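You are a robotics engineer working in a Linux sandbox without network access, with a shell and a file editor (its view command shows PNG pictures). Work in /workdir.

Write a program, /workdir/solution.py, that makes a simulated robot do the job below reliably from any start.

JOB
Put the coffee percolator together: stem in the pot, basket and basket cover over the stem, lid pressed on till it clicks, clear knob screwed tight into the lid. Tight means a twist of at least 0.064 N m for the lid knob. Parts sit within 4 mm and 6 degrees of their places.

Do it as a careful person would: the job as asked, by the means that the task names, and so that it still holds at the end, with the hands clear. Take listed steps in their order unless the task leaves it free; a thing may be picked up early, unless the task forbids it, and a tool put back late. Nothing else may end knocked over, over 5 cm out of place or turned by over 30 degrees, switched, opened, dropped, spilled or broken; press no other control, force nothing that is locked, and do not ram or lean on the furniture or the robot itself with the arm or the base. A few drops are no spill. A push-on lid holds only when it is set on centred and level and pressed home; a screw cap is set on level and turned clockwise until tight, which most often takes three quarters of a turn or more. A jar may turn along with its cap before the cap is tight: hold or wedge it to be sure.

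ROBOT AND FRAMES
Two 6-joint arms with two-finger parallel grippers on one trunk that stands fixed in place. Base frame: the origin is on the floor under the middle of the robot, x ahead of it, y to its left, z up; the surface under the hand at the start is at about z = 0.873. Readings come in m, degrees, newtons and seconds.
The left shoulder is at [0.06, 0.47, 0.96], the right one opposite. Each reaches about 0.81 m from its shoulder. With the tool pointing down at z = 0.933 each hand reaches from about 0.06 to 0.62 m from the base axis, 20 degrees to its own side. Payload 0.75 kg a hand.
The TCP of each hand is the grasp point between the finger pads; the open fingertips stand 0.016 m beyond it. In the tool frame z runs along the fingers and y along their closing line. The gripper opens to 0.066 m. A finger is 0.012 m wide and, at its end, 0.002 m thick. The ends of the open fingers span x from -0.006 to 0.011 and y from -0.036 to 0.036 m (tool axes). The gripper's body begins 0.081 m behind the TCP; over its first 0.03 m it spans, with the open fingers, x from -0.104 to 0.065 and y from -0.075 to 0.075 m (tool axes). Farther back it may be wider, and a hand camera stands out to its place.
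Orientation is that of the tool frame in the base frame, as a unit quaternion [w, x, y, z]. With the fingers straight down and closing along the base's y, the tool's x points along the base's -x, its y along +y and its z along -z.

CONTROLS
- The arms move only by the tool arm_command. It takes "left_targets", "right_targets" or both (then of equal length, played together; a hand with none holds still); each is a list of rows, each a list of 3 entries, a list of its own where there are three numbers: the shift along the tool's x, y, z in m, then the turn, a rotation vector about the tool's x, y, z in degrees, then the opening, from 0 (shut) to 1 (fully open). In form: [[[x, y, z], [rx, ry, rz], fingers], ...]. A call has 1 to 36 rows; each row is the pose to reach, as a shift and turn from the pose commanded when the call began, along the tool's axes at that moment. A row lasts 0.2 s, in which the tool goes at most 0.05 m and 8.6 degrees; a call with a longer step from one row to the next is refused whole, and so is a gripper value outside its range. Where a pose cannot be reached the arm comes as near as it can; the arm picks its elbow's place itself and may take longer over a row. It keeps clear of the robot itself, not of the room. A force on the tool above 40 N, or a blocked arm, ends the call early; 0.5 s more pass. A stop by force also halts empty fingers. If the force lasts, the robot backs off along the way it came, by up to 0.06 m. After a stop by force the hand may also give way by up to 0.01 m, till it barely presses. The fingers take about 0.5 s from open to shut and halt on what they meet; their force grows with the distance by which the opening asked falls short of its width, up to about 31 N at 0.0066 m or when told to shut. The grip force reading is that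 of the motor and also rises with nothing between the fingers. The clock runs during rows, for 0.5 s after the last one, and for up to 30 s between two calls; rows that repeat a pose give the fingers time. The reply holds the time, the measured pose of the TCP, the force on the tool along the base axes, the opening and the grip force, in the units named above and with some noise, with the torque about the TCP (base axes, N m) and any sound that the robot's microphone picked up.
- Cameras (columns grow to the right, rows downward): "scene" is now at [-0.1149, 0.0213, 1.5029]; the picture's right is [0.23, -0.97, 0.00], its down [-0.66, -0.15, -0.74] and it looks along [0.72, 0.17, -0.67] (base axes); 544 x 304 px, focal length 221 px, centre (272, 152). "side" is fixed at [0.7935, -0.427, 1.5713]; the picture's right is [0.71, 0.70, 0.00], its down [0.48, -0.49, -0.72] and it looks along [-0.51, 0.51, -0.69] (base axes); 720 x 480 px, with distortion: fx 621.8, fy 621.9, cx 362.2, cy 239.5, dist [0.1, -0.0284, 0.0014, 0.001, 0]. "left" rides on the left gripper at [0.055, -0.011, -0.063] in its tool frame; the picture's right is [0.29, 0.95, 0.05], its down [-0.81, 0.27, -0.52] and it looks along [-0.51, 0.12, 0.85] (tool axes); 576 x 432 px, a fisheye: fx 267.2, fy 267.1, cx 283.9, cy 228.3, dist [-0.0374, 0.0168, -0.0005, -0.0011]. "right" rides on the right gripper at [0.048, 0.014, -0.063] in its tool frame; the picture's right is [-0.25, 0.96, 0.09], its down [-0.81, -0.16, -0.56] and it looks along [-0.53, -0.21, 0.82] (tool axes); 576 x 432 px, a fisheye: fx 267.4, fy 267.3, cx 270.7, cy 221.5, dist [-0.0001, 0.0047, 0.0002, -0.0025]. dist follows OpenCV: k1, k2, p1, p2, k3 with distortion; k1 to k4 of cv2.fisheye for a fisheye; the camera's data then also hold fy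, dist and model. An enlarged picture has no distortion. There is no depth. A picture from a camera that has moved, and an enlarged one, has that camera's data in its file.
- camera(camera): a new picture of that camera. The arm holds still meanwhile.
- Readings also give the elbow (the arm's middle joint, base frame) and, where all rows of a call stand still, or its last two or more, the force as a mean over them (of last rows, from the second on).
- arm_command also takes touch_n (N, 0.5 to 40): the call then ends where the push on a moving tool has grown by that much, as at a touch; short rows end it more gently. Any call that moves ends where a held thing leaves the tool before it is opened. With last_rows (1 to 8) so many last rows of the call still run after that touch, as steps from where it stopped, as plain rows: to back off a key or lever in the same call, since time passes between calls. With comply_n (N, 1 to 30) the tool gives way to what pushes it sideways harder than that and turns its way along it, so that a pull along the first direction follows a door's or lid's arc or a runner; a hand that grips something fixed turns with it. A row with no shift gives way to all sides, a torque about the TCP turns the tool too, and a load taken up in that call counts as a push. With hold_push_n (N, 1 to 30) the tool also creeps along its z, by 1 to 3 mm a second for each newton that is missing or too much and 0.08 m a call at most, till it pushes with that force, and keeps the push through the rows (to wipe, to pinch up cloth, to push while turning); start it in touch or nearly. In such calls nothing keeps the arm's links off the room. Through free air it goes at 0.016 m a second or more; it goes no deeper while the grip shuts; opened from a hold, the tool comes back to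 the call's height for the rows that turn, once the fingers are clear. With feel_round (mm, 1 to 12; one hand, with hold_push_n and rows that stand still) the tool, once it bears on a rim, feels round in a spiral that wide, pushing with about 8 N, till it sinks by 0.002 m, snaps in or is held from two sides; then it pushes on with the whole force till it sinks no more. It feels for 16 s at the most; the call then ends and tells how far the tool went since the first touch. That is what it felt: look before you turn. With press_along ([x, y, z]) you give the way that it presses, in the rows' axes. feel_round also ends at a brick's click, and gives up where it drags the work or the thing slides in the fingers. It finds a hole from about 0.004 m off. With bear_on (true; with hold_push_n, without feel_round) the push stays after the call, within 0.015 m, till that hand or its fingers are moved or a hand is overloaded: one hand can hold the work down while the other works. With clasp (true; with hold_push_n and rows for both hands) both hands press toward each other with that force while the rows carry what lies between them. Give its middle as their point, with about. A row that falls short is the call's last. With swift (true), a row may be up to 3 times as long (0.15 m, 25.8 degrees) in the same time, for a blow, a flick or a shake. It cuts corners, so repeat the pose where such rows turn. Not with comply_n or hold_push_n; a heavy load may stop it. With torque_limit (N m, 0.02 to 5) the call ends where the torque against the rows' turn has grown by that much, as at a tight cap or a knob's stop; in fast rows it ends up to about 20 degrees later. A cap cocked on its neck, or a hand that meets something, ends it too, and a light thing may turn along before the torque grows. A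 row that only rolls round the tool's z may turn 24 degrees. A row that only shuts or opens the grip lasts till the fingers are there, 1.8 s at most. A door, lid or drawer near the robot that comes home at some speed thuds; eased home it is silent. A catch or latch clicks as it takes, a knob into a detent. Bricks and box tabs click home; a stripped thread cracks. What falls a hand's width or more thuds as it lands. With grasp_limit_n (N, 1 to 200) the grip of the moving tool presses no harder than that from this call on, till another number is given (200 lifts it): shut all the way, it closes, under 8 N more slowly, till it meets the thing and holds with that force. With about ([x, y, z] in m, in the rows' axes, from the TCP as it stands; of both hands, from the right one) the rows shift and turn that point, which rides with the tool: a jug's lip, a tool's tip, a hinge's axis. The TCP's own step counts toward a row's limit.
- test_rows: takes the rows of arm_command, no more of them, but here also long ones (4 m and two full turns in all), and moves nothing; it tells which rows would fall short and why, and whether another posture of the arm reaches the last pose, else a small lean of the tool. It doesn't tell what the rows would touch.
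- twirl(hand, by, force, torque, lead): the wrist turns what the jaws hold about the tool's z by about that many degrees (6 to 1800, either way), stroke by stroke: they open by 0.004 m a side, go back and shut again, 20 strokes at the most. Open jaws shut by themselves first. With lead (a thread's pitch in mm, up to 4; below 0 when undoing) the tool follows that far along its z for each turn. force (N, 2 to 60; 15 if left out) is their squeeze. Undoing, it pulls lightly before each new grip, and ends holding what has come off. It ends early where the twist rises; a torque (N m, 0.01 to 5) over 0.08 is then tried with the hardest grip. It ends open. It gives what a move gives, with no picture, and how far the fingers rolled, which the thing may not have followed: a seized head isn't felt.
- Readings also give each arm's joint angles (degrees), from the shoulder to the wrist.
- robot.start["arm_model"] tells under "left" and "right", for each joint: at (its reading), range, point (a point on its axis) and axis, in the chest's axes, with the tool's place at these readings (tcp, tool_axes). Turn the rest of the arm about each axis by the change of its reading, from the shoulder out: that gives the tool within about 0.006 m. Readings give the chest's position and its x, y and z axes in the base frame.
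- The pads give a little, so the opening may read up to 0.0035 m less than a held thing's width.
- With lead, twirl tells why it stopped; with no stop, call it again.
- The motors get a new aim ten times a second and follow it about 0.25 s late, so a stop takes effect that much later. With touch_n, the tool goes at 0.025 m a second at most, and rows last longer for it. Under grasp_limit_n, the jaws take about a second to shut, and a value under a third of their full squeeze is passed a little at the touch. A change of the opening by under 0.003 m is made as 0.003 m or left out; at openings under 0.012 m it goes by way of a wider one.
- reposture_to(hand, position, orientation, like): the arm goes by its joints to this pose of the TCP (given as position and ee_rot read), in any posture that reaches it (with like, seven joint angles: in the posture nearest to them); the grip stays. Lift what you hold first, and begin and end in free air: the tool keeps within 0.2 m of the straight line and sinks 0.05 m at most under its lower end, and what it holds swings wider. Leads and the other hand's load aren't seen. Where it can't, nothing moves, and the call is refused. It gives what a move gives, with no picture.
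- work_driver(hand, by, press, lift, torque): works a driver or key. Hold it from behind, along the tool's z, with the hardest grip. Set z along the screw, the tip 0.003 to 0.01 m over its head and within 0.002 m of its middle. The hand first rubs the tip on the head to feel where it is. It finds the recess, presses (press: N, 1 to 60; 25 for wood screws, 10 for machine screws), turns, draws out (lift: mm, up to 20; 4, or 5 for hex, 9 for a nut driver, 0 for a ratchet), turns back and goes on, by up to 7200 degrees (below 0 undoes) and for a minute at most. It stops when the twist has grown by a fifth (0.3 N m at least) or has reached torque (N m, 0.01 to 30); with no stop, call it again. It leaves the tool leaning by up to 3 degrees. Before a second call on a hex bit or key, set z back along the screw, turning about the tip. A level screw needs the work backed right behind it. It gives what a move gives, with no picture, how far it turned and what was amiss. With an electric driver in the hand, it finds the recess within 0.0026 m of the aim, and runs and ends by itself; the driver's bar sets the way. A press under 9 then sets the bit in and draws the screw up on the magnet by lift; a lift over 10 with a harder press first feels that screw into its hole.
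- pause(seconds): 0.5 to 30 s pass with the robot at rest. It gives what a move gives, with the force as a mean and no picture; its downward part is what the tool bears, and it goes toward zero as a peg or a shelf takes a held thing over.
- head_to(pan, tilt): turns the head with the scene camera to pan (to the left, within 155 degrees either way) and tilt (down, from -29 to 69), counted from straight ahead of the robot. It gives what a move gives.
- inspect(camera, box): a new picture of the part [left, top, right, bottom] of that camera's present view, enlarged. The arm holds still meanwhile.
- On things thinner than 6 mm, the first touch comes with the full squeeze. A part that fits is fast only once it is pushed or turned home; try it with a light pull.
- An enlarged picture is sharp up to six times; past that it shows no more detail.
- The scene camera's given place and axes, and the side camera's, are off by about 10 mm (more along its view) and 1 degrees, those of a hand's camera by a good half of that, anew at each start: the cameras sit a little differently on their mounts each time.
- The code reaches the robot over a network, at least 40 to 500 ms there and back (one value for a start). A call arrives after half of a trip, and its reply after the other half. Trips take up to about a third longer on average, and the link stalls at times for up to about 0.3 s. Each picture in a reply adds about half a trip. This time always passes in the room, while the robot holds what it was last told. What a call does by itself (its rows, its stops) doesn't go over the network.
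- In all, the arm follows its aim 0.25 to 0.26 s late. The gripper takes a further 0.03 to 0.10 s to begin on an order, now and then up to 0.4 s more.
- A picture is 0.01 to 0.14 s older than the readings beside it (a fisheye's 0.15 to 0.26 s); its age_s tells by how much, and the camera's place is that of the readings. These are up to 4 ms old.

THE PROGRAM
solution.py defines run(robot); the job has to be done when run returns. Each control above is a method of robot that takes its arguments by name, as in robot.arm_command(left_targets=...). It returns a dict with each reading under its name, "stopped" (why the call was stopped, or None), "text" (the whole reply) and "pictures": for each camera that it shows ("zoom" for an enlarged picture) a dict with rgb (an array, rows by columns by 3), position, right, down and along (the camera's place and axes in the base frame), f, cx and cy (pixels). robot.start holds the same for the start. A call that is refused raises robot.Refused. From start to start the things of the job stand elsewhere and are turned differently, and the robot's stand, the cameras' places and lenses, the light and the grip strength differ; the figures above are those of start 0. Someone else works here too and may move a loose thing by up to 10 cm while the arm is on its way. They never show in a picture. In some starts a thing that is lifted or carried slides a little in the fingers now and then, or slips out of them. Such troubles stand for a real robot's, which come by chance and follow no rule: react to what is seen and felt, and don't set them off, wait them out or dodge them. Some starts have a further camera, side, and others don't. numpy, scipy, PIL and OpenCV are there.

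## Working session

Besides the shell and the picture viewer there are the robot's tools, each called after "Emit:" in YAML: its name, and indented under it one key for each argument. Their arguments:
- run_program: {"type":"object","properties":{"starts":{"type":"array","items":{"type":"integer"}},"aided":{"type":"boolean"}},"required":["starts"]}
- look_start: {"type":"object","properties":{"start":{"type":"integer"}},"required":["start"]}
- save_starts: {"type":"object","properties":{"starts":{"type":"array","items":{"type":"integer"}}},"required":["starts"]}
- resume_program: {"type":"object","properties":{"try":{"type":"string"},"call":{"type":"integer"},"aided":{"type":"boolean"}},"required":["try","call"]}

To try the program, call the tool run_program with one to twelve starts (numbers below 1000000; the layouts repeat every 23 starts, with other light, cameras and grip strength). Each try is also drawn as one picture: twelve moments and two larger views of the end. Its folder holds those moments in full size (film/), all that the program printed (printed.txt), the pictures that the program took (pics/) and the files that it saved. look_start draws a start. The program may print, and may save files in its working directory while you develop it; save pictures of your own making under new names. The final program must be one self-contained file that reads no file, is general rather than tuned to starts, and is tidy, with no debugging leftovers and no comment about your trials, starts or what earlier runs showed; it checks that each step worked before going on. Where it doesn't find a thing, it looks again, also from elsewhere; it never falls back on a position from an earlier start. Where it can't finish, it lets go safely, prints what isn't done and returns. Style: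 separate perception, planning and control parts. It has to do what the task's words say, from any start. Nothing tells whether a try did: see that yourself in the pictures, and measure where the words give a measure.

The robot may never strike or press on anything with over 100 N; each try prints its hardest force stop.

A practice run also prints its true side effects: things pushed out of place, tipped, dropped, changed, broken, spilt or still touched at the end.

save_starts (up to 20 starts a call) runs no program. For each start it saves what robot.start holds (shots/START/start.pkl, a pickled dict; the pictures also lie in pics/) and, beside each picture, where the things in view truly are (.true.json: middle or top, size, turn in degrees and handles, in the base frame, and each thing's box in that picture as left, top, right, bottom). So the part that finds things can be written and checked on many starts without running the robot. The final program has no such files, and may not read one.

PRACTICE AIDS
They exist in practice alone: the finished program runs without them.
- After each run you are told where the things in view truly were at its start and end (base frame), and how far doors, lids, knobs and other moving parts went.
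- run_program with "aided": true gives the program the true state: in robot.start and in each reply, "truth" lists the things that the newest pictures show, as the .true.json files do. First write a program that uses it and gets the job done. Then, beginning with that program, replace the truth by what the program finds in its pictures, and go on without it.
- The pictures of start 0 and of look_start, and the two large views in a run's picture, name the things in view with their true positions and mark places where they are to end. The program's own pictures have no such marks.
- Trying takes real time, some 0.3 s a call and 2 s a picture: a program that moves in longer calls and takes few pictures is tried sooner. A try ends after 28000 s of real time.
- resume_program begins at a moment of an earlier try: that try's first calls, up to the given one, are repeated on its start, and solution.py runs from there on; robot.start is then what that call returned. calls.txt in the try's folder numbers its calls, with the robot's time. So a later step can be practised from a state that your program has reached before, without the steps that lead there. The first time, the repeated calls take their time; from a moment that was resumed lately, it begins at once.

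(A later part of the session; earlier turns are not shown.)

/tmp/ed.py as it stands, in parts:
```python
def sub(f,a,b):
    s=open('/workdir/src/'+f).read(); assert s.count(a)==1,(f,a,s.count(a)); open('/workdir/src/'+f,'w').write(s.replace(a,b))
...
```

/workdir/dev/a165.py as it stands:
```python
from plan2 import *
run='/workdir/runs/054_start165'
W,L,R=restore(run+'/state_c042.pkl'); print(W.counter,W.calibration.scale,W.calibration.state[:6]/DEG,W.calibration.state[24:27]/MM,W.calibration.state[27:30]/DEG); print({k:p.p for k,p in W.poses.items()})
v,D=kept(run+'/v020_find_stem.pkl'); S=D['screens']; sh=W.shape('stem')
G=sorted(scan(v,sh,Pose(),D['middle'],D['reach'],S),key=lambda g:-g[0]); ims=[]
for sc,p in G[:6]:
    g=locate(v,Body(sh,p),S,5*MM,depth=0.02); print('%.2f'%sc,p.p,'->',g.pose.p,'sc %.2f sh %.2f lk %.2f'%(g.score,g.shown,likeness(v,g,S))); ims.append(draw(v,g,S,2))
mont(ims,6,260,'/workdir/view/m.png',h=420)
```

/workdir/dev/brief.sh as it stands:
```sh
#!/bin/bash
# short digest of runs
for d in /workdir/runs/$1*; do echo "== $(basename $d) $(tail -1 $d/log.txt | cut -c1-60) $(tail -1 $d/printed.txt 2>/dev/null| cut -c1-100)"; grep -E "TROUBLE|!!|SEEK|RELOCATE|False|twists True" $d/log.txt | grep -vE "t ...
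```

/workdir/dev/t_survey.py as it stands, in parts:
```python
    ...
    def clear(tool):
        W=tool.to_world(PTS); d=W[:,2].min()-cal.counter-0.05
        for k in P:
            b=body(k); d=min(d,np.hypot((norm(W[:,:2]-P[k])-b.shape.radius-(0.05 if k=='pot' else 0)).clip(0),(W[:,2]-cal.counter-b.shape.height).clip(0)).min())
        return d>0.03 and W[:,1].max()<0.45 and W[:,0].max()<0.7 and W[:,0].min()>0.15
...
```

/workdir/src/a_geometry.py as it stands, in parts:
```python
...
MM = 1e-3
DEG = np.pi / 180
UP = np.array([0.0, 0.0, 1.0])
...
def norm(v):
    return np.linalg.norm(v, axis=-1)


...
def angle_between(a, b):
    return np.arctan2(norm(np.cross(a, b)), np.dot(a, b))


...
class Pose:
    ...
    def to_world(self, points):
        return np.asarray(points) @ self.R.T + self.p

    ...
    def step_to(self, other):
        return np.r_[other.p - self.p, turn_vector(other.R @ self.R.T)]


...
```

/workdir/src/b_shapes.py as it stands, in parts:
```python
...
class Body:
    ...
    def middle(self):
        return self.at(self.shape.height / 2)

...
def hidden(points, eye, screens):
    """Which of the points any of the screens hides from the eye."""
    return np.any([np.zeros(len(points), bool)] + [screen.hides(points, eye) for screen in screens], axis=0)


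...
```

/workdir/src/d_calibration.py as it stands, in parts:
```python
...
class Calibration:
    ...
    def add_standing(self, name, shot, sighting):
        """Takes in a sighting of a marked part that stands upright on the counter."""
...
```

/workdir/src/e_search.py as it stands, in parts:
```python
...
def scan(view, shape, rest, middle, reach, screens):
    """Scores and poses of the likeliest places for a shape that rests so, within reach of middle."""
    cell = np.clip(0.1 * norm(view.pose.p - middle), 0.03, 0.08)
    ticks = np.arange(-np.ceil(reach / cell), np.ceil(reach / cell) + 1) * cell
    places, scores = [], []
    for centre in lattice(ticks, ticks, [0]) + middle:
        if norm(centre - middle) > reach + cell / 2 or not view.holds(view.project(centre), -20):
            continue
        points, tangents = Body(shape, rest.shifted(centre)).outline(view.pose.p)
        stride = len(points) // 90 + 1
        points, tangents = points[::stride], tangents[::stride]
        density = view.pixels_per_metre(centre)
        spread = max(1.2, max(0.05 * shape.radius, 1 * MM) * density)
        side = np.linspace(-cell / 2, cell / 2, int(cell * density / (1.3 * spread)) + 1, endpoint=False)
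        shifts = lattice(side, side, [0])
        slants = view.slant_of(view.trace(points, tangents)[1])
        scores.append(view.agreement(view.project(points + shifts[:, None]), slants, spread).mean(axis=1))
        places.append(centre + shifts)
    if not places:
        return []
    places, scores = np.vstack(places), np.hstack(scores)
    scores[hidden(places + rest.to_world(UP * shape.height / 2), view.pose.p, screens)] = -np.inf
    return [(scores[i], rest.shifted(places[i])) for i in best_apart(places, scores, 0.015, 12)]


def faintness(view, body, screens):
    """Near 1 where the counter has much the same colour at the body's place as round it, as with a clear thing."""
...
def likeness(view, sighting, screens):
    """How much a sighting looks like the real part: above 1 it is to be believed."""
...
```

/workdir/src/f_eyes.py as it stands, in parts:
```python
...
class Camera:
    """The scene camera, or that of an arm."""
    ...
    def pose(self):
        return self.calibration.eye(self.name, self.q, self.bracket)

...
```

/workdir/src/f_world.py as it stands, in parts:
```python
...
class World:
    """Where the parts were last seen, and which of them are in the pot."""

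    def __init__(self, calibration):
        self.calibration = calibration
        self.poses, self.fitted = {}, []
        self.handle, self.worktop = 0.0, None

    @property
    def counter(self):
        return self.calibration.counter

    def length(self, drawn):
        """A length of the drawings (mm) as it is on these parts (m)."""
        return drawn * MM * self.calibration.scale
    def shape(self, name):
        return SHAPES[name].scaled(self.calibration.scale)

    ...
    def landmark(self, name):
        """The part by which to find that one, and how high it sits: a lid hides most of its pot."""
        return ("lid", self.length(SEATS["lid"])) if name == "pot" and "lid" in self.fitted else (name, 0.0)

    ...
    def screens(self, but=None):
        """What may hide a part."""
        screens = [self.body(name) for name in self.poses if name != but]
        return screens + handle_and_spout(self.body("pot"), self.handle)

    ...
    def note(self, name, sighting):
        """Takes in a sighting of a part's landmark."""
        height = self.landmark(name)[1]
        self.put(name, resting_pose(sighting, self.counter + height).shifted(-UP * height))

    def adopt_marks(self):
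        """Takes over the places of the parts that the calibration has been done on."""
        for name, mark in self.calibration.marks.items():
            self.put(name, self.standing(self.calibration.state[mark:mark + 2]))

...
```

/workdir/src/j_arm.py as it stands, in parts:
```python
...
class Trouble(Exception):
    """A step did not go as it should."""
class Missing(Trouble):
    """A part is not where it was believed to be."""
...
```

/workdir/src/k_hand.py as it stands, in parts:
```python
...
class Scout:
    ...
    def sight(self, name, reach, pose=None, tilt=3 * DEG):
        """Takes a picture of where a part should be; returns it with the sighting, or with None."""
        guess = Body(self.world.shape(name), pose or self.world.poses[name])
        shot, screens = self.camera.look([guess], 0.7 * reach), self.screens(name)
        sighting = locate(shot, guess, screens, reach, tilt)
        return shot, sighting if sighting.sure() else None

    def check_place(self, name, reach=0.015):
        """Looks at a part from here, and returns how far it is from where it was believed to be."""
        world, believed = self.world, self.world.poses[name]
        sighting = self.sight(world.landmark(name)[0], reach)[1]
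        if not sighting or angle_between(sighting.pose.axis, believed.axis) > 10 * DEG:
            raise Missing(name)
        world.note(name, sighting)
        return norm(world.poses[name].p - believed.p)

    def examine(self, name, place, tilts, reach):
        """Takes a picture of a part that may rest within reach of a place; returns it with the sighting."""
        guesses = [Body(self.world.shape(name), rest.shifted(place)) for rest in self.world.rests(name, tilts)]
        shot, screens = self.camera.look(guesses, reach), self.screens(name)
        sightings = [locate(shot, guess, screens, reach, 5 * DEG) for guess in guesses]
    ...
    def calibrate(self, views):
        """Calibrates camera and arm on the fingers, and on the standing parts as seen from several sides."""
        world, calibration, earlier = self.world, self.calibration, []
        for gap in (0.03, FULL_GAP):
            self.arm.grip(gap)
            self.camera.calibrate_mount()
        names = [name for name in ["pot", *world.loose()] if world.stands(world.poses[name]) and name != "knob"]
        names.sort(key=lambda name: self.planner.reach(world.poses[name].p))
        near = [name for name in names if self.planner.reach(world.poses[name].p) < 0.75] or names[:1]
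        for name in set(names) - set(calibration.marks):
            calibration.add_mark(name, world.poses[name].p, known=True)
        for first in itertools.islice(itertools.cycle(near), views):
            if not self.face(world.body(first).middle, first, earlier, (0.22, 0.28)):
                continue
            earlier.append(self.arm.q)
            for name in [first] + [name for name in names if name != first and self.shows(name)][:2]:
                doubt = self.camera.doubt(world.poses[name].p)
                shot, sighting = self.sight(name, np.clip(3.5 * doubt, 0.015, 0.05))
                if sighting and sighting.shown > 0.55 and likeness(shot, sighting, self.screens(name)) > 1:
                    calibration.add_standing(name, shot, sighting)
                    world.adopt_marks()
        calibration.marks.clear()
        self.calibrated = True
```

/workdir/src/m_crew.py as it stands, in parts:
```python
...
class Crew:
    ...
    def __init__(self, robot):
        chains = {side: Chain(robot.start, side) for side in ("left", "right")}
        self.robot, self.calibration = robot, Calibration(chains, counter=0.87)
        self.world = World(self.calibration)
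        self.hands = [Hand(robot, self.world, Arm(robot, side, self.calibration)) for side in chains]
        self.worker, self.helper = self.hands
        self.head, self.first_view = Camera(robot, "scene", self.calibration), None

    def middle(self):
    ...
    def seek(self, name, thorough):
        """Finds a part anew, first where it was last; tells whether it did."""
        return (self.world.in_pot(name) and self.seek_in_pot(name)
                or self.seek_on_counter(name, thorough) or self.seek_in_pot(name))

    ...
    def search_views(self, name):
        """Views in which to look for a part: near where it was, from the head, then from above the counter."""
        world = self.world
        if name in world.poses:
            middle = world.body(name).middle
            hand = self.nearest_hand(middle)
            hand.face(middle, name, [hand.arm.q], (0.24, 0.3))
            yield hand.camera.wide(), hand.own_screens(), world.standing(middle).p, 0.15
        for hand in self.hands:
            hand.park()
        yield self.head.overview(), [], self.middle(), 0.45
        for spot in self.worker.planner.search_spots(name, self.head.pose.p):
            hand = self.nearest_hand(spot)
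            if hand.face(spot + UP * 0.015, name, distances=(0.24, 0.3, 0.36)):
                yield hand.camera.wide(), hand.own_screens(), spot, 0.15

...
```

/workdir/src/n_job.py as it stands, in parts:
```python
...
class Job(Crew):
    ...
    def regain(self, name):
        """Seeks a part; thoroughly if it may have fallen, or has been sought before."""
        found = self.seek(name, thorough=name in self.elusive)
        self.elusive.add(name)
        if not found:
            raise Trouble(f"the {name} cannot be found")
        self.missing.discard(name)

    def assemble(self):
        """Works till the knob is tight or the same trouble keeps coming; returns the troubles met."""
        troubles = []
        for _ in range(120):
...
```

```bash
cd /workdir/dev; cat ed.py; python3 - <<'E'
from ed import *
sub('e_search.py','''    scores[hidden(places + rest.to_world(UP * shape.height / 2), view.pose.p, screens)] = -np.inf
''','''    scores[hidden(places + rest.to_world(UP * shape.height / 2), view.pose.p, screens)] = -np.inf
    for other in screens:
        if isinstance(other, Body):
            scores[norm(places + rest.p - other.pose.p) < 0.025] = -np.inf
''')
sub('e_search.py','''"""Scores and poses of the likeliest places for a shape that rests so, within reach of middle."""''','''"""Scores and poses of the likeliest vacant places for a shape that rests so, within reach of middle."""''')
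sub('f_world.py','''    """Where the parts were last seen, and which of them are in the pot."""

    def __init__(self, calibration):
        self.calibration = calibration
        self.poses, self.fitted = {}, []
''','''    """Where the parts were last seen, which are in the pot, and which a search has just shown to be unmoved."""

    def __init__(self, calibration):
        self.calibration = calibration
        self.poses, self.fitted, self.unmoved = {}, [], set()
''')
sub('k_hand.py','''        """Looks at a part from here, and returns how far it is from where it was believed to be."""
        world, believed = self.world, self.world.poses[name]
        sighting = self.sight(world.landmark(name)[0], reach)[1]
        if not sighting or angle_between(sighting.pose.axis, believed.axis) > 10 * DEG:
            raise Missing(name)
        world.note(name, sighting)
''','''        """Looks at a part from here, and returns how far it is from where it was believed to be.

        If it does not show, it is missing, unless it has just been seen unmoved from elsewhere.
        """
        world, believed = self.world, self.world.poses[name]
        sighting = self.sight(world.landmark(name)[0], reach)[1]
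        if sighting and angle_between(sighting.pose.axis, believed.axis) < 10 * DEG:
            world.note(name, sighting)
        elif name not in world.unmoved:
            raise Missing(name)
        world.unmoved.discard(name)
''')
sub('k_hand.py','''                doubt = self.camera.doubt(world.poses[name].p)
                shot, sighting = self.sight(name, np.clip(3.5 * doubt, 0.015, 0.05))
                if sighting and sighting.shown > 0.55 and likeness(shot, sighting, self.screens(name)) > 1:
                    calibration.add_standing(name, shot, sighting)
                    world.adopt_marks()
        calibration.marks.clear()
        self.calibrated = True
''','''                self.calibrate_on(name)
        calibration.marks.clear()
        self.calibrated = True

    def calibrate_on(self, name):
        """Adds a picture of a standing part to the calibration; a wider one if the first does not show it."""
        doubt = self.camera.doubt(self.world.poses[name].p)
        for reach in sorted({np.clip(3.5 * doubt, 0.015, 0.05), 0.05}):
            shot, sighting = self.sight(name, reach)
            if sighting and sighting.shown > 0.55 and likeness(shot, sighting, self.screens(name)) > 1:
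                self.calibration.add_standing(name, shot, sighting)
                self.world.adopt_marks()
                return
''')
sub('n_job.py','''        """Seeks a part; thoroughly if it may have fallen, or has been sought before."""
        found = self.seek(name, thorough=name in self.elusive)
        self.elusive.add(name)
        if not found:
            raise Trouble(f"the {name} cannot be found")
        self.missing.discard(name)
''','''        """Seeks a part; thoroughly if it may have fallen, or has been sought before."""
        world, believed = self.world, self.world.poses.get(name)
        found = self.seek(name, thorough=name in self.elusive)
        self.elusive.add(name)
        if not found:
            raise Trouble(f"the {name} cannot be found")
        self.missing.discard(name)
        if believed and norm(believed.step_to(world.poses[name])[:3]) < 4 * MM:
            world.unmoved.add(name)
''')
E
sed -n 1,103p ../src/a_geometry.py; sed -n 100,195p ../src/b_shapes.py
```

```text
def sub(f,a,b):
    s=open('/workdir/src/'+f).read(); assert s.count(a)==1,(f,a,s.count(a)); open('/workdir/src/'+f,'w').write(s.replace(a,b))
def between(f,a,b,new):
    "replaces from the start of a up to the start of b (or the end)"
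    s=open('/workdir/src/'+f).read(); assert s.count(a)==1,(f,a,s.count(a)); i=s.index(a); j=s.index(b,i+1) if b else len(s)
    open('/workdir/src/'+f,'w').write(s[:i]+new+s[j:])
"""Puts the coffee percolator together: stem, basket, basket cover, lid and knob."""
import contextlib
import copy
import itertools
import re

import cv2
import numpy as np
from scipy.spatial import ConvexHull
from scipy.spatial.transform import Rotation

MM = 1e-3
DEG = np.pi / 180
UP = np.array([0.0, 0.0, 1.0])


# ---------------------------------------------------------------------------
# Geometry
# ---------------------------------------------------------------------------

def norm(v):
    return np.linalg.norm(v, axis=-1)


def unit(v):
    v = np.asarray(v, float)
    return v / np.maximum(norm(v), 1e-12)[..., None]


def turn(vector):
    """Rotation matrix of a rotation vector."""
    return cv2.Rodrigues(np.asarray(vector, float))[0]


def turn_vector(matrix):
    return Rotation.from_matrix(matrix).as_rotvec()


def angle_between(a, b):
    return np.arctan2(norm(np.cross(a, b)), np.dot(a, b))


def swing(a, b):
    """The least rotation that takes direction a to direction b."""
    return turn(unit(np.cross(a, b)) * angle_between(a, b))


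def heading(angle):
    return np.array([np.cos(angle), np.sin(angle), 0.0])


def bearing(v):
    return np.arctan2(v[1], v[0])


def leaning(way, tilt):
    """The rotation that tips the vertical by tilt toward the bearing way."""
    return turn([0, 0, way]) @ turn([0, tilt, 0])


def wrap(angle):
    return (angle + np.pi) % (2 * np.pi) - np.pi


class Pose:
    """A rigid transform: position p, axes in the columns of R."""

    def __init__(self, p=(0, 0, 0), R=None):
        self.p = np.array(p, float)
        self.R = np.eye(3) if R is None else np.array(R, float)

    def __matmul__(self, other):
        return Pose(self.p + self.R @ other.p, self.R @ other.R)

    @property
    def axis(self):
        return self.R[:, 2]

    def inverse(self):
        return Pose(-self.R.T @ self.p, self.R.T)

    def to_world(self, points):
        return np.asarray(points) @ self.R.T + self.p

    def to_local(self, points):
        return (np.asarray(points) - self.p) @ self.R

    def shifted(self, shift):
        return Pose(self.p + shift, self.R)

    def nudged(self, step):
        """Shifted by step[:3] and turned about its own origin by step[3:6]."""
        return Pose(self.p + step[:3], turn(step[3:6]) @ self.R)

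    def step_to(self, other):
        return np.r_[other.p - self.p, turn_vector(other.R @ self.R.T)]


def poses_between(start, goal, spacing=0.01):
    """Poses along the straight way to the goal, the goal included."""
    step = start.step_to(goal)
    count = int(np.ceil(max(norm(step[:3]) / spacing, norm(step[3:]) / (6 * DEG), 1)))
    return [start.nudged(step * k / count) for k in range(1, count + 1)]
    @property
    def top(self):
        return self.at(self.shape.height)

    def extent(self):
        """Some points that span the body."""
        round_about = np.array([heading(a) for a in np.arange(12) * np.pi / 6])
        return self.pose.to_world(np.vstack([round_about * r + UP * z for r, z in self.shape.profile]))

    def bottom(self):
        return self.extent()[:, 2].min()

    def crown(self):
        """Some points round the top of the body."""
        points = self.extent()
        return points[np.argsort(points @ self.pose.axis)[-24:]]

    def outline(self, eye):
        points, tangents = self.shape.outline(self.pose.to_local(eye))
        return self.pose.to_world(points), tangents @ self.pose.R.T

    def hides(self, points, eye):
        return self.shape.hides(self.pose.to_local(points), self.pose.to_local(eye))


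class Block:
    """The convex hull of some corners, grown by a margin."""

    def __init__(self, corners, margin=0.0):
        self.planes = ConvexHull(corners).equations - [0, 0, 0, margin]

    def hides(self, points, eye):
        height = points @ self.planes[:, :3].T + self.planes[:, 3]
        rise = (eye - points) @ self.planes[:, :3].T + 1e-12
        enter = np.where(rise < 0, -height / rise, 0).max(axis=1).clip(0, None)
        leave = np.where(rise > 0, -height / rise, 1).min(axis=1).clip(None, 1)
        return enter < leave


def hidden(points, eye, screens):
    """Which of the points any of the screens hides from the eye."""
    return np.any([np.zeros(len(points), bool)] + [screen.hides(points, eye) for screen in screens], axis=0)


# The middle line of the pot's handle as (radius, height), and the corners of the spout opposite to it.
HANDLE = MM * np.array([(52, 116), (78, 116), (89, 104), (86, 52), (77, 42), (54, 36)])
HANDLE_RADIUS = 6 * MM
SPOUT = MM * np.array([(-69, 0, 131), (-48, -15, 133), (-48, 15, 133), (-51, 0, 85)])


def handle_line(pot, angle):
    """Evenly spaced points along the middle of a handle that points that way."""
    marks = np.r_[0, np.cumsum(norm(np.diff(HANDLE, axis=0)))]
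    r, z = [np.interp(np.linspace(0, marks[-1], 40), marks, column) for column in HANDLE.T]
    return pot.pose.p + pot.shape.scale * (np.outer(r, heading(angle)) + np.outer(z, pot.pose.axis))


def spout_corners(pot, angle):
    return pot.pose.p + pot.shape.scale * SPOUT @ turn(UP * angle).T


def handle_and_spout(pot, angle):
    """Blocks that hide what the pot's handle and spout hide."""
    line, girth = handle_line(pot, angle), 1.3 * HANDLE_RADIUS * np.vstack([np.eye(3), -np.eye(3)])
    pieces = [(line[first:first + 11, None] + girth).reshape(-1, 3) for first in range(0, 40, 10)]
    return [Block(corners) for corners in pieces + [spout_corners(pot, angle)]]


# One finger in the tool frame; y counts outward from its gripping face.
FINGER_CORNERS = MM * np.array([
    (7.34, 0.36, 18.09), (7.01, 2.22, 18.51), (-2.54, 0.19, 17.77), (0.94, 2.21, 0.14),
    (-18.54, 7.55, -54.89), (9.46, 6.55, -42.77), (17.89, 6.43, -37.32), (-27.74, 7.18, -52.33),
    (17.71, 25.05, -34.03), (-2.54, 2.2, 17.77), (-27.74, 28, -52.33)])
FINGER_EDGES = [(1, 8), (0, 2), (2, 7), (3, 4), (3, 5), (0, 6)]


def finger_corners(gap):
    return [(FINGER_CORNERS + [0, gap / 2, 0]) * [1, side, 1] for side in (-1, 1)]


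class Fingers:
    """The edges of both fingers that their own camera sees, in the tool frame."""

    pivot, radius, height = 0.0, 0.05, 0.0

    def __init__(self, gap):
        self.gap = gap

    def outline(self, eye):
        points, tangents = [], []
        for corners in finger_corners(self.gap):
            for a, b in corners[np.array(FINGER_EDGES)]:
                shares = np.linspace(0.06, 0.85, 24) if norm(b - a) > 0.02 else np.linspace(0.2, 0.8, 10)
                points.append(a + np.outer(shares, b - a))
                tangents.append(np.tile(unit(b - a), (len(shares), 1)))
        return np.vstack(points), np.vstack(tangents)
```

```bash
cd /workdir/dev; python3 - <<'E'
from ed import *
sub('n_job.py','''        if believed and norm(believed.step_to(world.poses[name])[:3]) < 4 * MM:
            world.unmoved.add(name)
''','''        world.unmoved = name if believed and norm(world.poses[name].p - believed.p) < 4 * MM else None
''')
sub('f_world.py','''self.poses, self.fitted, self.unmoved = {}, [], set()''','''self.poses, self.fitted, self.unmoved = {}, [], None''')
sub('f_world.py','''and which a search has just shown to be unmoved."""''','''and which one a search has just shown unmoved."""''')
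sub('k_hand.py','''        elif name not in world.unmoved:
            raise Missing(name)
        world.unmoved.discard(name)
''','''        elif name != world.unmoved:
            raise Missing(name)
        world.unmoved = None
''')
sub('m_crew.py','''        self.head, self.first_view = Camera(robot, "scene", self.calibration), None
''','''        self.head = Camera(robot, "scene", self.calibration)
        self.first_view, self.sought = None, []
''')
sub('m_crew.py','''        """Views in which to look for a part: near where it was, from the head, then from above the counter."""
        world = self.world
        if name in world.poses:
''','''        """Views in which to look for a part: near where it was, from the head, then from above the counter.

        Every third search leaves out the first of these, lest something there keep passing for the part.
        """
        world = self.world
        self.sought.append(name)
        if name in world.poses and self.sought.count(name) % 3:
''')
E
python3 a165.py; cd ..; dev/mk.sh dev/dbg.py dev/t_full.py
```

```text
0.8723279389486773 0.9936449935884945 [ 0.034  0.062  0.344 -1.735  0.93   0.411] [ -3.462   6.068 -28.323] [-0.623 -0.605 -0.409]
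{'pot': array([0.516, 0.082, 0.872]), 'stem': array([0.33 , 0.301, 0.872]), 'lid': array([ 0.383, -0.032,  0.872]), 'basket': array([0.454, 0.297, 0.872]), 'cover': array([0.37 , 0.179, 0.872]), 'knob': array([0.308, 0.119, 0.872])}
0.66 [0.334 0.338 0.872] -> [0.334 0.337 0.872] sc 0.75 sh 1.00 lk 1.10
0.37 [0.343 0.208 0.872] -> [0.341 0.211 0.894] sc 0.53 sh 1.00 lk 0.63
0.36 [0.282 0.271 0.872] -> [0.284 0.274 0.871] sc 0.31 sh 0.95 lk 0.44
0.36 [0.338 0.191 0.872] -> [0.345 0.19  0.829] sc 0.56 sh 0.80 lk 0.69
0.33 [0.327 0.323 0.872] -> [0.326 0.322 0.877] sc 0.46 sh 1.00 lk 0.63
0.33 [0.36  0.238 0.872] -> [0.354 0.242 0.891] sc 0.34 sh 1.00 lk 0.39
2615 solution.py
```

Emit:
run_program:
  starts: [162,165,174,175,176,177,178,179,180,181,182,183]

```text
start 162: the program ran to its end; ended at 636 s after 335 calls; force stops 0; side effects: none; picture: runs/056_start162/film.png
truly, at the start (base frame, m): percolator pot middle [0.497, 0.04, 0.939], turned -78.0 degrees; percolator stem middle [0.366, 0.245, 0.943], turned 49.0 degrees; percolator basket middle [0.499, 0.213, 0.892], turned -107.0 degrees; basket cover middle [0.381, 0.106, 0.879], turned -98.0 degrees; percolator lid middle [0.474, -0.181, 0.886], turned 72.0 degrees; lid knob middle [0.341, -0.021, 0.884], turned 35.0 degrees; dial middle [0.644, 0.181, 0.917], turned to 0.0 degrees (shut 0.0, open 355.0); kitchen timer middle [0.644, 0.181, 0.886], turned -112.0 degrees; tea bag middle [0.596, -0.203, 0.872]; utensil drawer middle [0.472, -0.019, 0.739], slid to 0.0 (shut 0.0, open 0.36); tea bag middle [0.587, -0.267, 0.872]
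truly, at the end (base frame, m): percolator pot middle [0.388, 0.164, 0.939], turned -101.0 degrees; percolator stem middle [0.391, 0.176, 0.947], turned 16.0 degrees; percolator basket middle [0.391, 0.176, 0.962], turned -129.0 degrees; basket cover middle [0.391, 0.176, 0.99], turned 135.0 degrees; percolator lid middle [0.391, 0.177, 1.017], turned 71.0 degrees; lid knob middle [0.391, 0.177, 1.042], turned -140.0 degrees; tea bag middle [0.587, -0.267, 0.872]; enamel mug middle [0.61, -0.515, 0.906], turned -135.0 degrees; enamel mug middle [0.645, -0.355, 0.906], turned 107.0 degrees
truly, parts that move: dial turns from 0 (shut) to 355 (open) degrees: 0 at the start, 0 to 0 on the way, 0 at the end; utensil drawer slides from 0 (shut) to 360 (open) mm: 0 at the start, 0 to 0 on the way, 0 at the end

start 165: the program ran to its end; ended at 477 s after 259 calls; force stops 0; side effects: none; picture: runs/056_start165/film.png
truly, at the start (base frame, m): percolator pot middle [0.513, 0.063, 0.941], turned -94.0 degrees; percolator stem middle [0.324, 0.269, 0.945], turned 164.0 degrees; percolator basket middle [0.456, 0.29, 0.896], turned -93.0 degrees; basket cover middle [0.37, 0.173, 0.884], turned -68.0 degrees; percolator lid middle [0.382, -0.037, 0.89], turned 97.0 degrees; lid knob middle [0.307, 0.115, 0.888], turned -174.0 degrees; dial middle [0.609, 0.268, 0.922], turned to 0.0 degrees (shut 0.0, open 355.0); tea bag middle [0.582, -0.113, 0.877]; kitchen timer middle [0.609, 0.268, 0.891], turned -82.0 degrees; tea bag middle [0.582, -0.178, 0.877]; enamel mug middle [0.571, -0.268, 0.912], turned 158.0 degrees; utensil drawer middle [0.434, 0.053, 0.744], slid to 0.0 (shut 0.0, open 0.36)
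truly, at the end (base frame, m): percolator pot middle [0.419, 0.2, 0.941], turned -132.0 degrees; percolator stem middle [0.427, 0.211, 0.949], turned 19.0 degrees; percolator basket middle [0.427, 0.211, 0.963], turned 99.0 degrees; basket cover middle [0.427, 0.211, 0.991], turned -5.0 degrees; percolator lid middle [0.427, 0.21, 1.017], turned 80.0 degrees; lid knob middle [0.427, 0.21, 1.041], turned -76.0 degrees; enamel mug middle [0.571, -0.268, 0.912], turned 158.0 degrees; dial middle [0.609, 0.268, 0.922], turned to 0.0 degrees (shut 0.0, open 355.0); kitchen timer middle [0.609, 0.268, 0.891], turned -82.0 degrees; enamel mug middle [0.638, -0.42, 0.912], turned -127.0 degrees
truly, parts that move: dial turns from 0 (shut) to 355 (open) degrees: 0 at the start, 0 to 0 on the way, 0 at the end; utensil drawer slides from 0 (shut) to 360 (open) mm: 0 at the start, 0 to 0 on the way, 0 at the end

start 174: the program ran to its end; ended at 490 s after 256 calls; force stops 0; side effects: none; picture: runs/056_start174/film.png
truly, at the start (base frame, m): percolator pot middle [0.496, -0.05, 0.939], turned -75.0 degrees; percolator stem middle [0.363, 0.243, 0.943], turned 66.0 degrees; percolator basket middle [0.33, -0.113, 0.893], turned 173.0 degrees; basket cover middle [0.36, 0.081, 0.88], turned -65.0 degrees; percolator lid middle [0.474, 0.282, 0.887], turned 101.0 degrees; lid knob middle [0.447, 0.177, 0.885], turned -39.0 degrees; tea bag middle [0.575, -0.168, 0.873]; tea bag middle [0.568, -0.232, 0.873]; utensil drawer middle [0.444, 0.012, 0.74], slid to 0.0 (shut 0.0, open 0.36); dial middle [0.65, 0.197, 0.918], turned to 0.0 degrees (shut 0.0, open 355.0)
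truly, at the end (base frame, m): percolator pot middle [0.339, 0.086, 0.939], turned -90.0 degrees; percolator stem middle [0.339, 0.099, 0.947], turned 32.0 degrees; percolator basket middle [0.338, 0.099, 0.962], turned 169.0 degrees; basket cover middle [0.338, 0.099, 0.991], turned -98.0 degrees; percolator lid middle [0.339, 0.099, 1.018], turned 58.0 degrees; lid knob middle [0.339, 0.099, 1.043], turned -105.0 degrees; enamel mug middle [0.578, -0.341, 0.911], turned -150.0 degrees; enamel mug middle [0.601, -0.479, 0.911], turned -133.0 degrees; tea bag middle [0.568, -0.232, 0.873]
truly, parts that move: utensil drawer slides from 0 (shut) to 360 (open) mm: 0 at the start, 0 to 0 on the way, 0 at the end; dial turns from 0 (shut) to 355 (open) degrees: 0 at the start, 0 to 0 on the way, 0 at the end

start 175: the program ran to its end; ended at 474 s after 269 calls; force stops 0; side effects: none; picture: runs/056_start175/film.png
truly, at the start (base frame, m): percolator pot middle [0.539, 0.056, 0.943], turned -81.0 degrees; percolator stem middle [0.288, 0.31, 0.947], turned -164.0 degrees; percolator basket middle [0.409, 0.313, 0.897], turned -50.0 degrees; basket cover middle [0.312, 0.177, 0.884], turned -46.0 degrees; percolator lid middle [0.398, -0.025, 0.891], turned -136.0 degrees; lid knob middle [0.401, 0.226, 0.889], turned -34.0 degrees; dial middle [0.551, 0.299, 0.922], turned to 0.0 degrees (shut 0.0, open 355.0); kitchen timer middle [0.551, 0.299, 0.892], turned -47.0 degrees; tea bag middle [0.606, -0.07, 0.878]; tea bag middle [0.613, -0.134, 0.878]; pepper shaker middle [0.621, 0.343, 0.919], turned -94.0 degrees; utensil drawer middle [0.44, 0.078, 0.745], slid to 0.0 (shut 0.0, open 0.36)
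truly, at the end (base frame, m): percolator pot middle [0.38, 0.147, 0.943], turned -104.0 degrees; percolator stem middle [0.385, 0.16, 0.951], turned -141.0 degrees; percolator basket middle [0.385, 0.16, 0.965], turned -94.0 degrees; basket cover middle [0.385, 0.16, 0.993], turned -83.0 degrees; percolator lid middle [0.384, 0.16, 1.02], turned 171.0 degrees; lid knob middle [0.384, 0.16, 1.044], turned 148.0 degrees; dial middle [0.551, 0.299, 0.922], turned to 0.0 degrees (shut 0.0, open 355.0); kitchen timer middle [0.551, 0.299, 0.892], turned -47.0 degrees; pepper shaker middle [0.621, 0.343, 0.919], turned -94.0 degrees; dish brush middle [0.62, 0.424, 0.895], turned 7.0 degrees
truly, parts that move: dial turns from 0 (shut) to 355 (open) degrees: 0 at the start, 0 to 0 on the way, 0 at the end; utensil drawer slides from 0 (shut) to 360 (open) mm: 0 at the start, 0 to 0 on the way, 0 at the end

start 176: the program ran to its end; ended at 633 s after 338 calls; force stops 0; side effects: none; picture: runs/056_start176/film.png
truly, at the start (base frame, m): percolator pot middle [0.59, 0.018, 0.944], turned -24.0 degrees; percolator stem middle [0.379, 0.159, 0.948], turned -89.0 degrees; percolator basket middle [0.483, 0.264, 0.898], turned -80.0 degrees; basket cover middle [0.396, 0.061, 0.886], turned 73.0 degrees; percolator lid middle [0.45, -0.244, 0.893], turned 68.0 degrees; lid knob middle [0.384, -0.036, 0.89], turned -172.0 degrees
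truly, at the end (base frame, m): percolator pot middle [0.446, 0.226, 0.944], turned -44.0 degrees; percolator stem middle [0.438, 0.234, 0.951], turned -74.0 degrees; percolator basket middle [0.437, 0.234, 0.966], turned -83.0 degrees; basket cover middle [0.438, 0.234, 0.994], turned 65.0 degrees; percolator lid middle [0.437, 0.235, 1.02], turned 43.0 degrees; lid knob middle [0.437, 0.235, 1.044], turned 96.0 degrees; enamel mug middle [0.594, -0.38, 0.918], turned -167.0 degrees
truly, parts that move: dial turns from 0 (shut) to 355 (open) degrees: 0 at the start, 0 to 0.2 on the way, 0.2 at the end; utensil drawer slides from 0 (shut) to 360 (open) mm: 0 at the start, 0 to 0 on the way, 0 at the end

start 177: the program ran to its end; ended at 476 s after 248 calls; force stops 0; side effects: none; picture: runs/056_start177/film.png
truly, at the start (base frame, m): percolator pot middle [0.54, 0.197, 0.928], turned -9.0 degrees; percolator stem middle [0.361, 0.329, 0.932], turned -126.0 degrees; percolator basket middle [0.457, 0.056, 0.884], turned -43.0 degrees; basket cover middle [0.363, 0.191, 0.871], turned 138.0 degrees; percolator lid middle [0.492, 0.316, 0.878], turned 109.0 degrees; lid knob middle [0.585, 0.029, 0.876], turned -131.0 degrees
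truly, at the end (base frame, m): percolator pot middle [0.414, 0.182, 0.928], turned -30.0 degrees; percolator stem middle [0.404, 0.187, 0.936], turned -156.0 degrees; percolator basket middle [0.405, 0.188, 0.95], turned -72.0 degrees; basket cover middle [0.405, 0.187, 0.978], turned 128.0 degrees; percolator lid middle [0.403, 0.189, 1.004], turned 66.0 degrees; lid knob middle [0.403, 0.189, 1.027], turned 103.0 degrees; dial middle [0.618, 0.382, 0.909], turned to 0.0 degrees (shut 0.0, open 355.0); kitchen timer middle [0.618, 0.382, 0.879], turned -76.0 degrees
truly, parts that move: dial turns from 0 (shut) to 355 (open) degrees: 0 at the start, 0 to 0 on the way, 0 at the end; utensil drawer slides from 0 (shut) to 360 (open) mm: 66.1 at the start, 66.1 to 66.1 on the way, 66.1 at the end

start 178: the program ran to its end; ended at 525 s after 238 calls; force stops 0; side effects: none; picture: runs/056_start178/film.png
truly, at the start (base frame, m): percolator pot middle [0.465, 0.137, 0.94], turned -56.0 degrees; percolator stem middle [0.273, 0.356, 0.944], turned 99.0 degrees; percolator basket middle [0.465, 0.377, 0.893], turned 106.0 degrees; basket cover middle [0.334, 0.138, 0.88], turned -85.0 degrees; percolator lid middle [0.453, -0.095, 0.887], turned -117.0 degrees; lid knob middle [0.364, 0.033, 0.885], turned -130.0 degrees; dial middle [0.591, 0.406, 0.918], turned to 0.0 degrees (shut 0.0, open 355.0); utensil drawer middle [0.452, 0.146, 0.74], slid to 0.0 (shut 0.0, open 0.36); kitchen timer middle [0.591, 0.406, 0.887], turned -34.0 degrees
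truly, at the end (base frame, m): percolator pot middle [0.414, 0.188, 0.94], turned -69.0 degrees; percolator stem middle [0.41, 0.2, 0.948], turned 4.0 degrees; percolator basket middle [0.41, 0.2, 0.963], turned 13.0 degrees; basket cover middle [0.41, 0.2, 0.991], turned -85.0 degrees; percolator lid middle [0.409, 0.201, 1.018], turned -114.0 degrees; lid knob middle [0.409, 0.201, 1.043], turned 133.0 degrees; dial middle [0.591, 0.406, 0.918], turned to 0.0 degrees (shut 0.0, open 355.0); kitchen timer middle [0.591, 0.406, 0.887], turned -34.0 degrees; pepper shaker middle [0.639, 0.457, 0.912], turned -75.0 degrees; dish brush middle [0.586, 0.502, 0.89], turned 15.0 degrees
truly, parts that move: dial turns from 0 (shut) to 355 (open) degrees: 0 at the start, 0 to 0 on the way, 0 at the end; utensil drawer slides from 0 (shut) to 360 (open) mm: 0 at the start, 0 to 0 on the way, 0 at the end

start 179: the program ran to its end; ended at 573 s after 279 calls; force stops 0; side effects: none; picture: runs/056_start179/film.png
truly, at the start (base frame, m): percolator pot middle [0.497, 0.078, 0.926], turned -74.0 degrees; percolator stem middle [0.342, 0.259, 0.93], turned 69.0 degrees; percolator basket middle [0.441, 0.278, 0.882], turned -16.0 degrees; basket cover middle [0.373, 0.153, 0.869], turned -92.0 degrees; percolator lid middle [0.461, -0.08, 0.876], turned -111.0 degrees; lid knob middle [0.341, 0.037, 0.874], turned 86.0 degrees; tea bag middle [0.592, -0.162, 0.863]; utensil drawer middle [0.453, 0.011, 0.73], slid to 0.0 (shut 0.0, open 0.36); dial middle [0.626, 0.249, 0.908], turned to 0.0 degrees (shut 0.0, open 355.0); tea bag middle [0.589, -0.227, 0.863]; kitchen timer middle [0.626, 0.249, 0.877], turned -50.0 degrees
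truly, at the end (base frame, m): percolator pot middle [0.425, 0.203, 0.926], turned -124.0 degrees; percolator stem middle [0.432, 0.213, 0.933], turned 8.0 degrees; percolator basket middle [0.432, 0.213, 0.947], turned -74.0 degrees; basket cover middle [0.432, 0.213, 0.975], turned -143.0 degrees; percolator lid middle [0.432, 0.214, 1.0], turned -132.0 degrees; lid knob middle [0.432, 0.214, 1.024], turned 140.0 degrees; enamel mug middle [0.62, -0.321, 0.901], turned 152.0 degrees; enamel mug middle [0.633, -0.472, 0.901], turned -130.0 degrees; dial middle [0.626, 0.249, 0.908], turned to 0.0 degrees (shut 0.0, open 355.0)
truly, parts that move: utensil drawer slides from 0 (shut) to 360 (open) mm: 0 at the start, 0 to 0 on the way, 0 at the end; dial turns from 0 (shut) to 355 (open) degrees: 0 at the start, 0 to 0 on the way, 0 at the end; spray bottle trigger turns from 0 (shut) to 20 (open) degrees: -0 at the start, -0 to -0 on the way, -0 at the end

start 180: the program ran to its end; ended at 496 s after 267 calls; force stops 0; side effects: none; picture: runs/056_start180/film.png
truly, at the start (base frame, m): percolator pot middle [0.575, 0.068, 0.945], turned -166.0 degrees; percolator stem middle [0.403, 0.252, 0.949], turned -94.0 degrees; percolator basket middle [0.532, 0.216, 0.899], turned 80.0 degrees; basket cover middle [0.392, 0.117, 0.887], turned 70.0 degrees; percolator lid middle [0.505, -0.178, 0.893], turned -126.0 degrees; lid knob middle [0.399, 0.016, 0.891], turned -4.0 degrees; wooden spoon middle [0.341, 0.116, 0.724], turned -84.0 degrees; utensil drawer middle [0.438, 0.005, 0.747], slid to 0.0679 (shut 0.0, open 0.36); tea strainer middle [0.392, -0.181, 0.74], turned -76.0 degrees; turner middle [0.442, 0.113, 0.726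], turned -88.0 degrees
truly, at the end (base frame, m): percolator pot middle [0.408, 0.212, 0.945], turned 152.0 degrees; percolator stem middle [0.419, 0.205, 0.953], turned -173.0 degrees; percolator basket middle [0.419, 0.205, 0.967], turned 40.0 degrees; basket cover middle [0.419, 0.205, 0.995], turned 74.0 degrees; percolator lid middle [0.42, 0.206, 1.022], turned -125.0 degrees; lid knob middle [0.42, 0.206, 1.046], turned -163.0 degrees
truly, parts that move: utensil drawer slides from 0 (shut) to 360 (open) mm: 67.9 at the start, 67.9 to 67.9 on the way, 67.9 at the end; dial turns from 0 (shut) to 355 (open) degrees: 0 at the start, 0 to 0 on the way, 0 at the end

start 181: the program ran to its end; ended at 765 s after 407 calls; force stops 0; side effects: none; picture: runs/056_start181/film.png
truly, at the start (base frame, m): percolator pot middle [0.556, -0.002, 0.936], turned -83.0 degrees; percolator stem middle [0.441, 0.132, 0.94], turned -109.0 degrees; percolator basket middle [0.543, 0.203, 0.892], turned -17.0 degrees; basket cover middle [0.41, 0.027, 0.88], turned -5.0 degrees; percolator lid middle [0.44, -0.221, 0.886], turned 36.0 degrees; lid knob middle [0.466, -0.134, 0.884], turned 41.0 degrees
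truly, at the end (base frame, m): percolator pot middle [0.453, 0.197, 0.936], turned -128.0 degrees; percolator stem middle [0.459, 0.206, 0.943], turned -133.0 degrees; percolator basket middle [0.459, 0.207, 0.957], turned -50.0 degrees; basket cover middle [0.459, 0.207, 0.984], turned -50.0 degrees; percolator lid middle [0.461, 0.206, 1.01], turned 32.0 degrees; lid knob middle [0.461, 0.206, 1.033], turned -127.0 degrees; enamel mug middle [0.589, -0.459, 0.909], turned 149.0 degrees; tea bag middle [0.625, -0.334, 0.874]
truly, parts that move: dial turns from 0 (shut) to 355 (open) degrees: 0 at the start, 0 to 0 on the way, 0 at the end; utensil drawer slides from 0 (shut) to 360 (open) mm: 0 at the start, 0 to 0 on the way, 0 at the end

start 182: the program ran to its end; ended at 503 s after 266 calls; force stops 0; side effects: none; picture: runs/056_start182/film.png
truly, at the start (base frame, m): percolator pot middle [0.421, 0.043, 0.947], turned 99.0 degrees; percolator stem middle [0.312, 0.018, 0.951], turned -31.0 degrees; percolator basket middle [0.361, -0.139, 0.901], turned 179.0 degrees; basket cover middle [0.328, 0.188, 0.888], turned -93.0 degrees; percolator lid middle [0.457, 0.198, 0.895], turned 35.0 degrees; lid knob middle [0.539, -0.015, 0.893], turned 86.0 degrees; tea bag middle [0.547, -0.199, 0.882]; dial middle [0.621, 0.183, 0.926], turned to 0.0 degrees (shut 0.0, open 355.0); kitchen timer middle [0.621, 0.183, 0.896], turned -92.0 degrees; tea bag middle [0.54, -0.264, 0.882]; utensil drawer middle [0.417, -0.019, 0.749], slid to 0.0 (shut 0.0, open 0.36); salt shaker middle [0.659, 0.114, 0.923], turned -51.0 degrees
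truly, at the end (base frame, m): percolator pot middle [0.327, 0.125, 0.947], turned 73.0 degrees; percolator stem middle [0.323, 0.114, 0.954], turned -56.0 degrees; percolator basket middle [0.323, 0.114, 0.969], turned 167.0 degrees; basket cover middle [0.323, 0.114, 0.997], turned -97.0 degrees; percolator lid middle [0.323, 0.113, 1.023], turned -15.0 degrees; lid knob middle [0.323, 0.113, 1.048], turned 177.0 degrees; enamel mug middle [0.572, -0.511, 0.917], turned -133.0 degrees; tea bag middle [0.54, -0.264, 0.882]; enamel mug middle [0.624, -0.388, 0.917], turned -164.0 degrees; tea bag middle [0.547, -0.199, 0.882]
truly, parts that move: dial turns from 0 (shut) to 355 (open) degrees: 0 at the start, 0 to 0 on the way, 0 at the end; utensil drawer slides from 0 (shut) to 360 (open) mm: 0 at the start, 0 to 0 on the way, 0 at the end

start 183: the program ran to its end; ended at 670 s after 326 calls; force stops 0; side effects: none; picture: runs/056_start183/film.png
truly, at the start (base frame, m): percolator pot middle [0.532, -0.007, 0.939], turned 30.0 degrees; percolator stem middle [0.428, 0.218, 0.942], turned -114.0 degrees; percolator basket middle [0.561, 0.216, 0.893], turned 69.0 degrees; basket cover middle [0.407, 0.113, 0.881], turned -17.0 degrees; percolator lid middle [0.439, -0.178, 0.887], turned -24.0 degrees; lid knob middle [0.338, -0.1, 0.885], turned -43.0 degrees; dial middle [0.697, 0.149, 0.919], turned to 0.0 degrees (shut 0.0, open 355.0); tea bag middle [0.599, -0.231, 0.874]
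truly, at the end (base frame, m): percolator pot middle [0.444, 0.178, 0.939], turned 14.0 degrees; percolator stem middle [0.43, 0.175, 0.946], turned -154.0 degrees; percolator basket middle [0.43, 0.175, 0.961], turned 64.0 degrees; basket cover middle [0.43, 0.175, 0.988], turned -51.0 degrees; percolator lid middle [0.433, 0.175, 1.015], turned 3.0 degrees; lid knob middle [0.433, 0.175, 1.039], turned 140.0 degrees; enamel mug middle [0.583, -0.543, 0.908], turned -141.0 degrees; tea bag middle [0.584, -0.294, 0.874]; enamel mug middle [0.617, -0.421, 0.908], turned 129.0 degrees; tea bag middle [0.599, -0.231, 0.874]
truly, parts that move: dial turns from 0 (shut) to 355 (open) degrees: 0 at the start, 0 to 0 on the way, 0 at the end; utensil drawer slides from 0 (shut) to 360 (open) mm: 0 at the start, 0 to 0 on the way, 0 at the end
```

```bash
cd /workdir; cp -r src snap/src_056; dev/brief.sh 056 10
```

```text
== 056_start162 [335 636s] END 
[332 627s]   twists True 28 [13, 8, 11, 9, 11, 9, 7, 7, 12, 12, 11, 10, 10, 16, 23, 30]
== 056_start165 [259 477s] END 
[255 465s]   twists True 32 [15, 9, 15, 10, 14, 13, 11, 9, 10, 7, 7, 9, 12, 18, 28, 21]
== 056_start174 [256 490s] END 
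[253 481s]   twists True 26 [10, 6, 11, 9, 10, 8, 11, 15, 7, 6, 11, 7, 10, 10, 20, 23]
== 056_start175 [269 474s] END 
[266 466s]   twists True 27 [5, 11, 9, 12, 8, 4, 6, 3, 10, 6, 10, 9, 10, 15, 29, 36]
== 056_start176 [338 633s] END 
[47 104s] SEEK  stem
[108 234s]   lower False miss [-4.4  0.8 -5.5] depth 130.6 q [ 23.   14.3  88.1   8.4  39.1 -13.1]
[335 625s]   twists True 24 [11, 9, 6, 7, 9, 12, 5, 8, 13, 10, 11, 11, 9, 14, 21, 36]
== 056_start177 [248 476s] END 
[59 135s]   lower False miss [-5.5  2.2 -5.9] depth 129.6 q [31.4 16.  85.2 -3.3 46.2  3.4]
[67 152s]   lower False miss [-5.   3.4 -6.5] depth 129.6 q [31.5 15.2 87.1 -3.7 43.3  4. ]
[245 467s]   twists True 24 [3, 6, 5, 4, 7, 7, 10, 8, 5, 10, 8, 8, 14, 11, 18, 26]
== 056_start178 [238 524s] END 
[235 516s]   twists True 24 [9, 9, 10, 8, 11, 10, 4, 7, 9, 11, 6, 11, 10, 9, 20, 33]
== 056_start179 [279 573s] END 
[44 112s] SEEK  pot
[44 112s] SEEK_IN_POT  pot
[276 564s]   twists True 34 [3, 10, 7, 9, 9, 6, 7, 9, 5, 7, 8, 4, 18, 17, 24, 22]
== 056_start180 [267 496s] END 
[264 487s]   twists True 27 [8, 9, 6, 11, 10, 10, 7, 11, 15, 9, 13, 11, 10, 18, 30, 34]
== 056_start181 [407 765s] END 
[255 518s] TROUBLE the fingers do not get round the knob
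[281 558s]   lower False miss [-1.7  1.7 -5.4] depth 2.9 q [ 24.9   0.7 102.5  38.9  40.6 -57.3]
[287 567s]   lower False miss [-2.4  0.3 -4.1] depth 2.9 q [ 24.6   0.7 102.7  39.3  40.5 -57.5]
[297 580s]   lower False miss [-2.1  1.8 -5.7] depth 2.9 q [ 25.    0.5 102.6  38.6  40.5 -56.8]
[308 595s]   lower False miss [-2.8  2.  -5.6] depth 2.9 q [ 25.1   0.8 102.3  38.9  40.1 -56.9]
[315 605s]   lower False miss [-1.7  2.8 -5.7] depth 2.9 q [ 24.9   1.  102.1  39.   40.7 -57.1]
[320 613s]   lower False miss [-2.1  1.9 -5.6] depth 2.9 q [ 24.6   0.8 102.3  39.1  41.1 -57.2]
[321 615s] TROUBLE the knob does not go down to its seat
[404 755s]   twists True 30 [10, 9, 8, 11, 8, 11, 9, 9, 8, 12, 14, 10, 12, 16, 23, 24]
== 056_start182 [266 503s] END 
[262 491s]   twists True 31 [8, 12, 7, 10, 7, 10, 8, 11, 9, 10, 13, 12, 8, 15, 32, 24]
== 056_start183 [326 670s] END 
[75 201s] TROUBLE the fingers do not get round the pot
[323 661s]   twists True 28 [8, 3, 8, 7, 10, 13, 4, 6, 4, 8, 13, 10, 8, 7, 19, 26]
```

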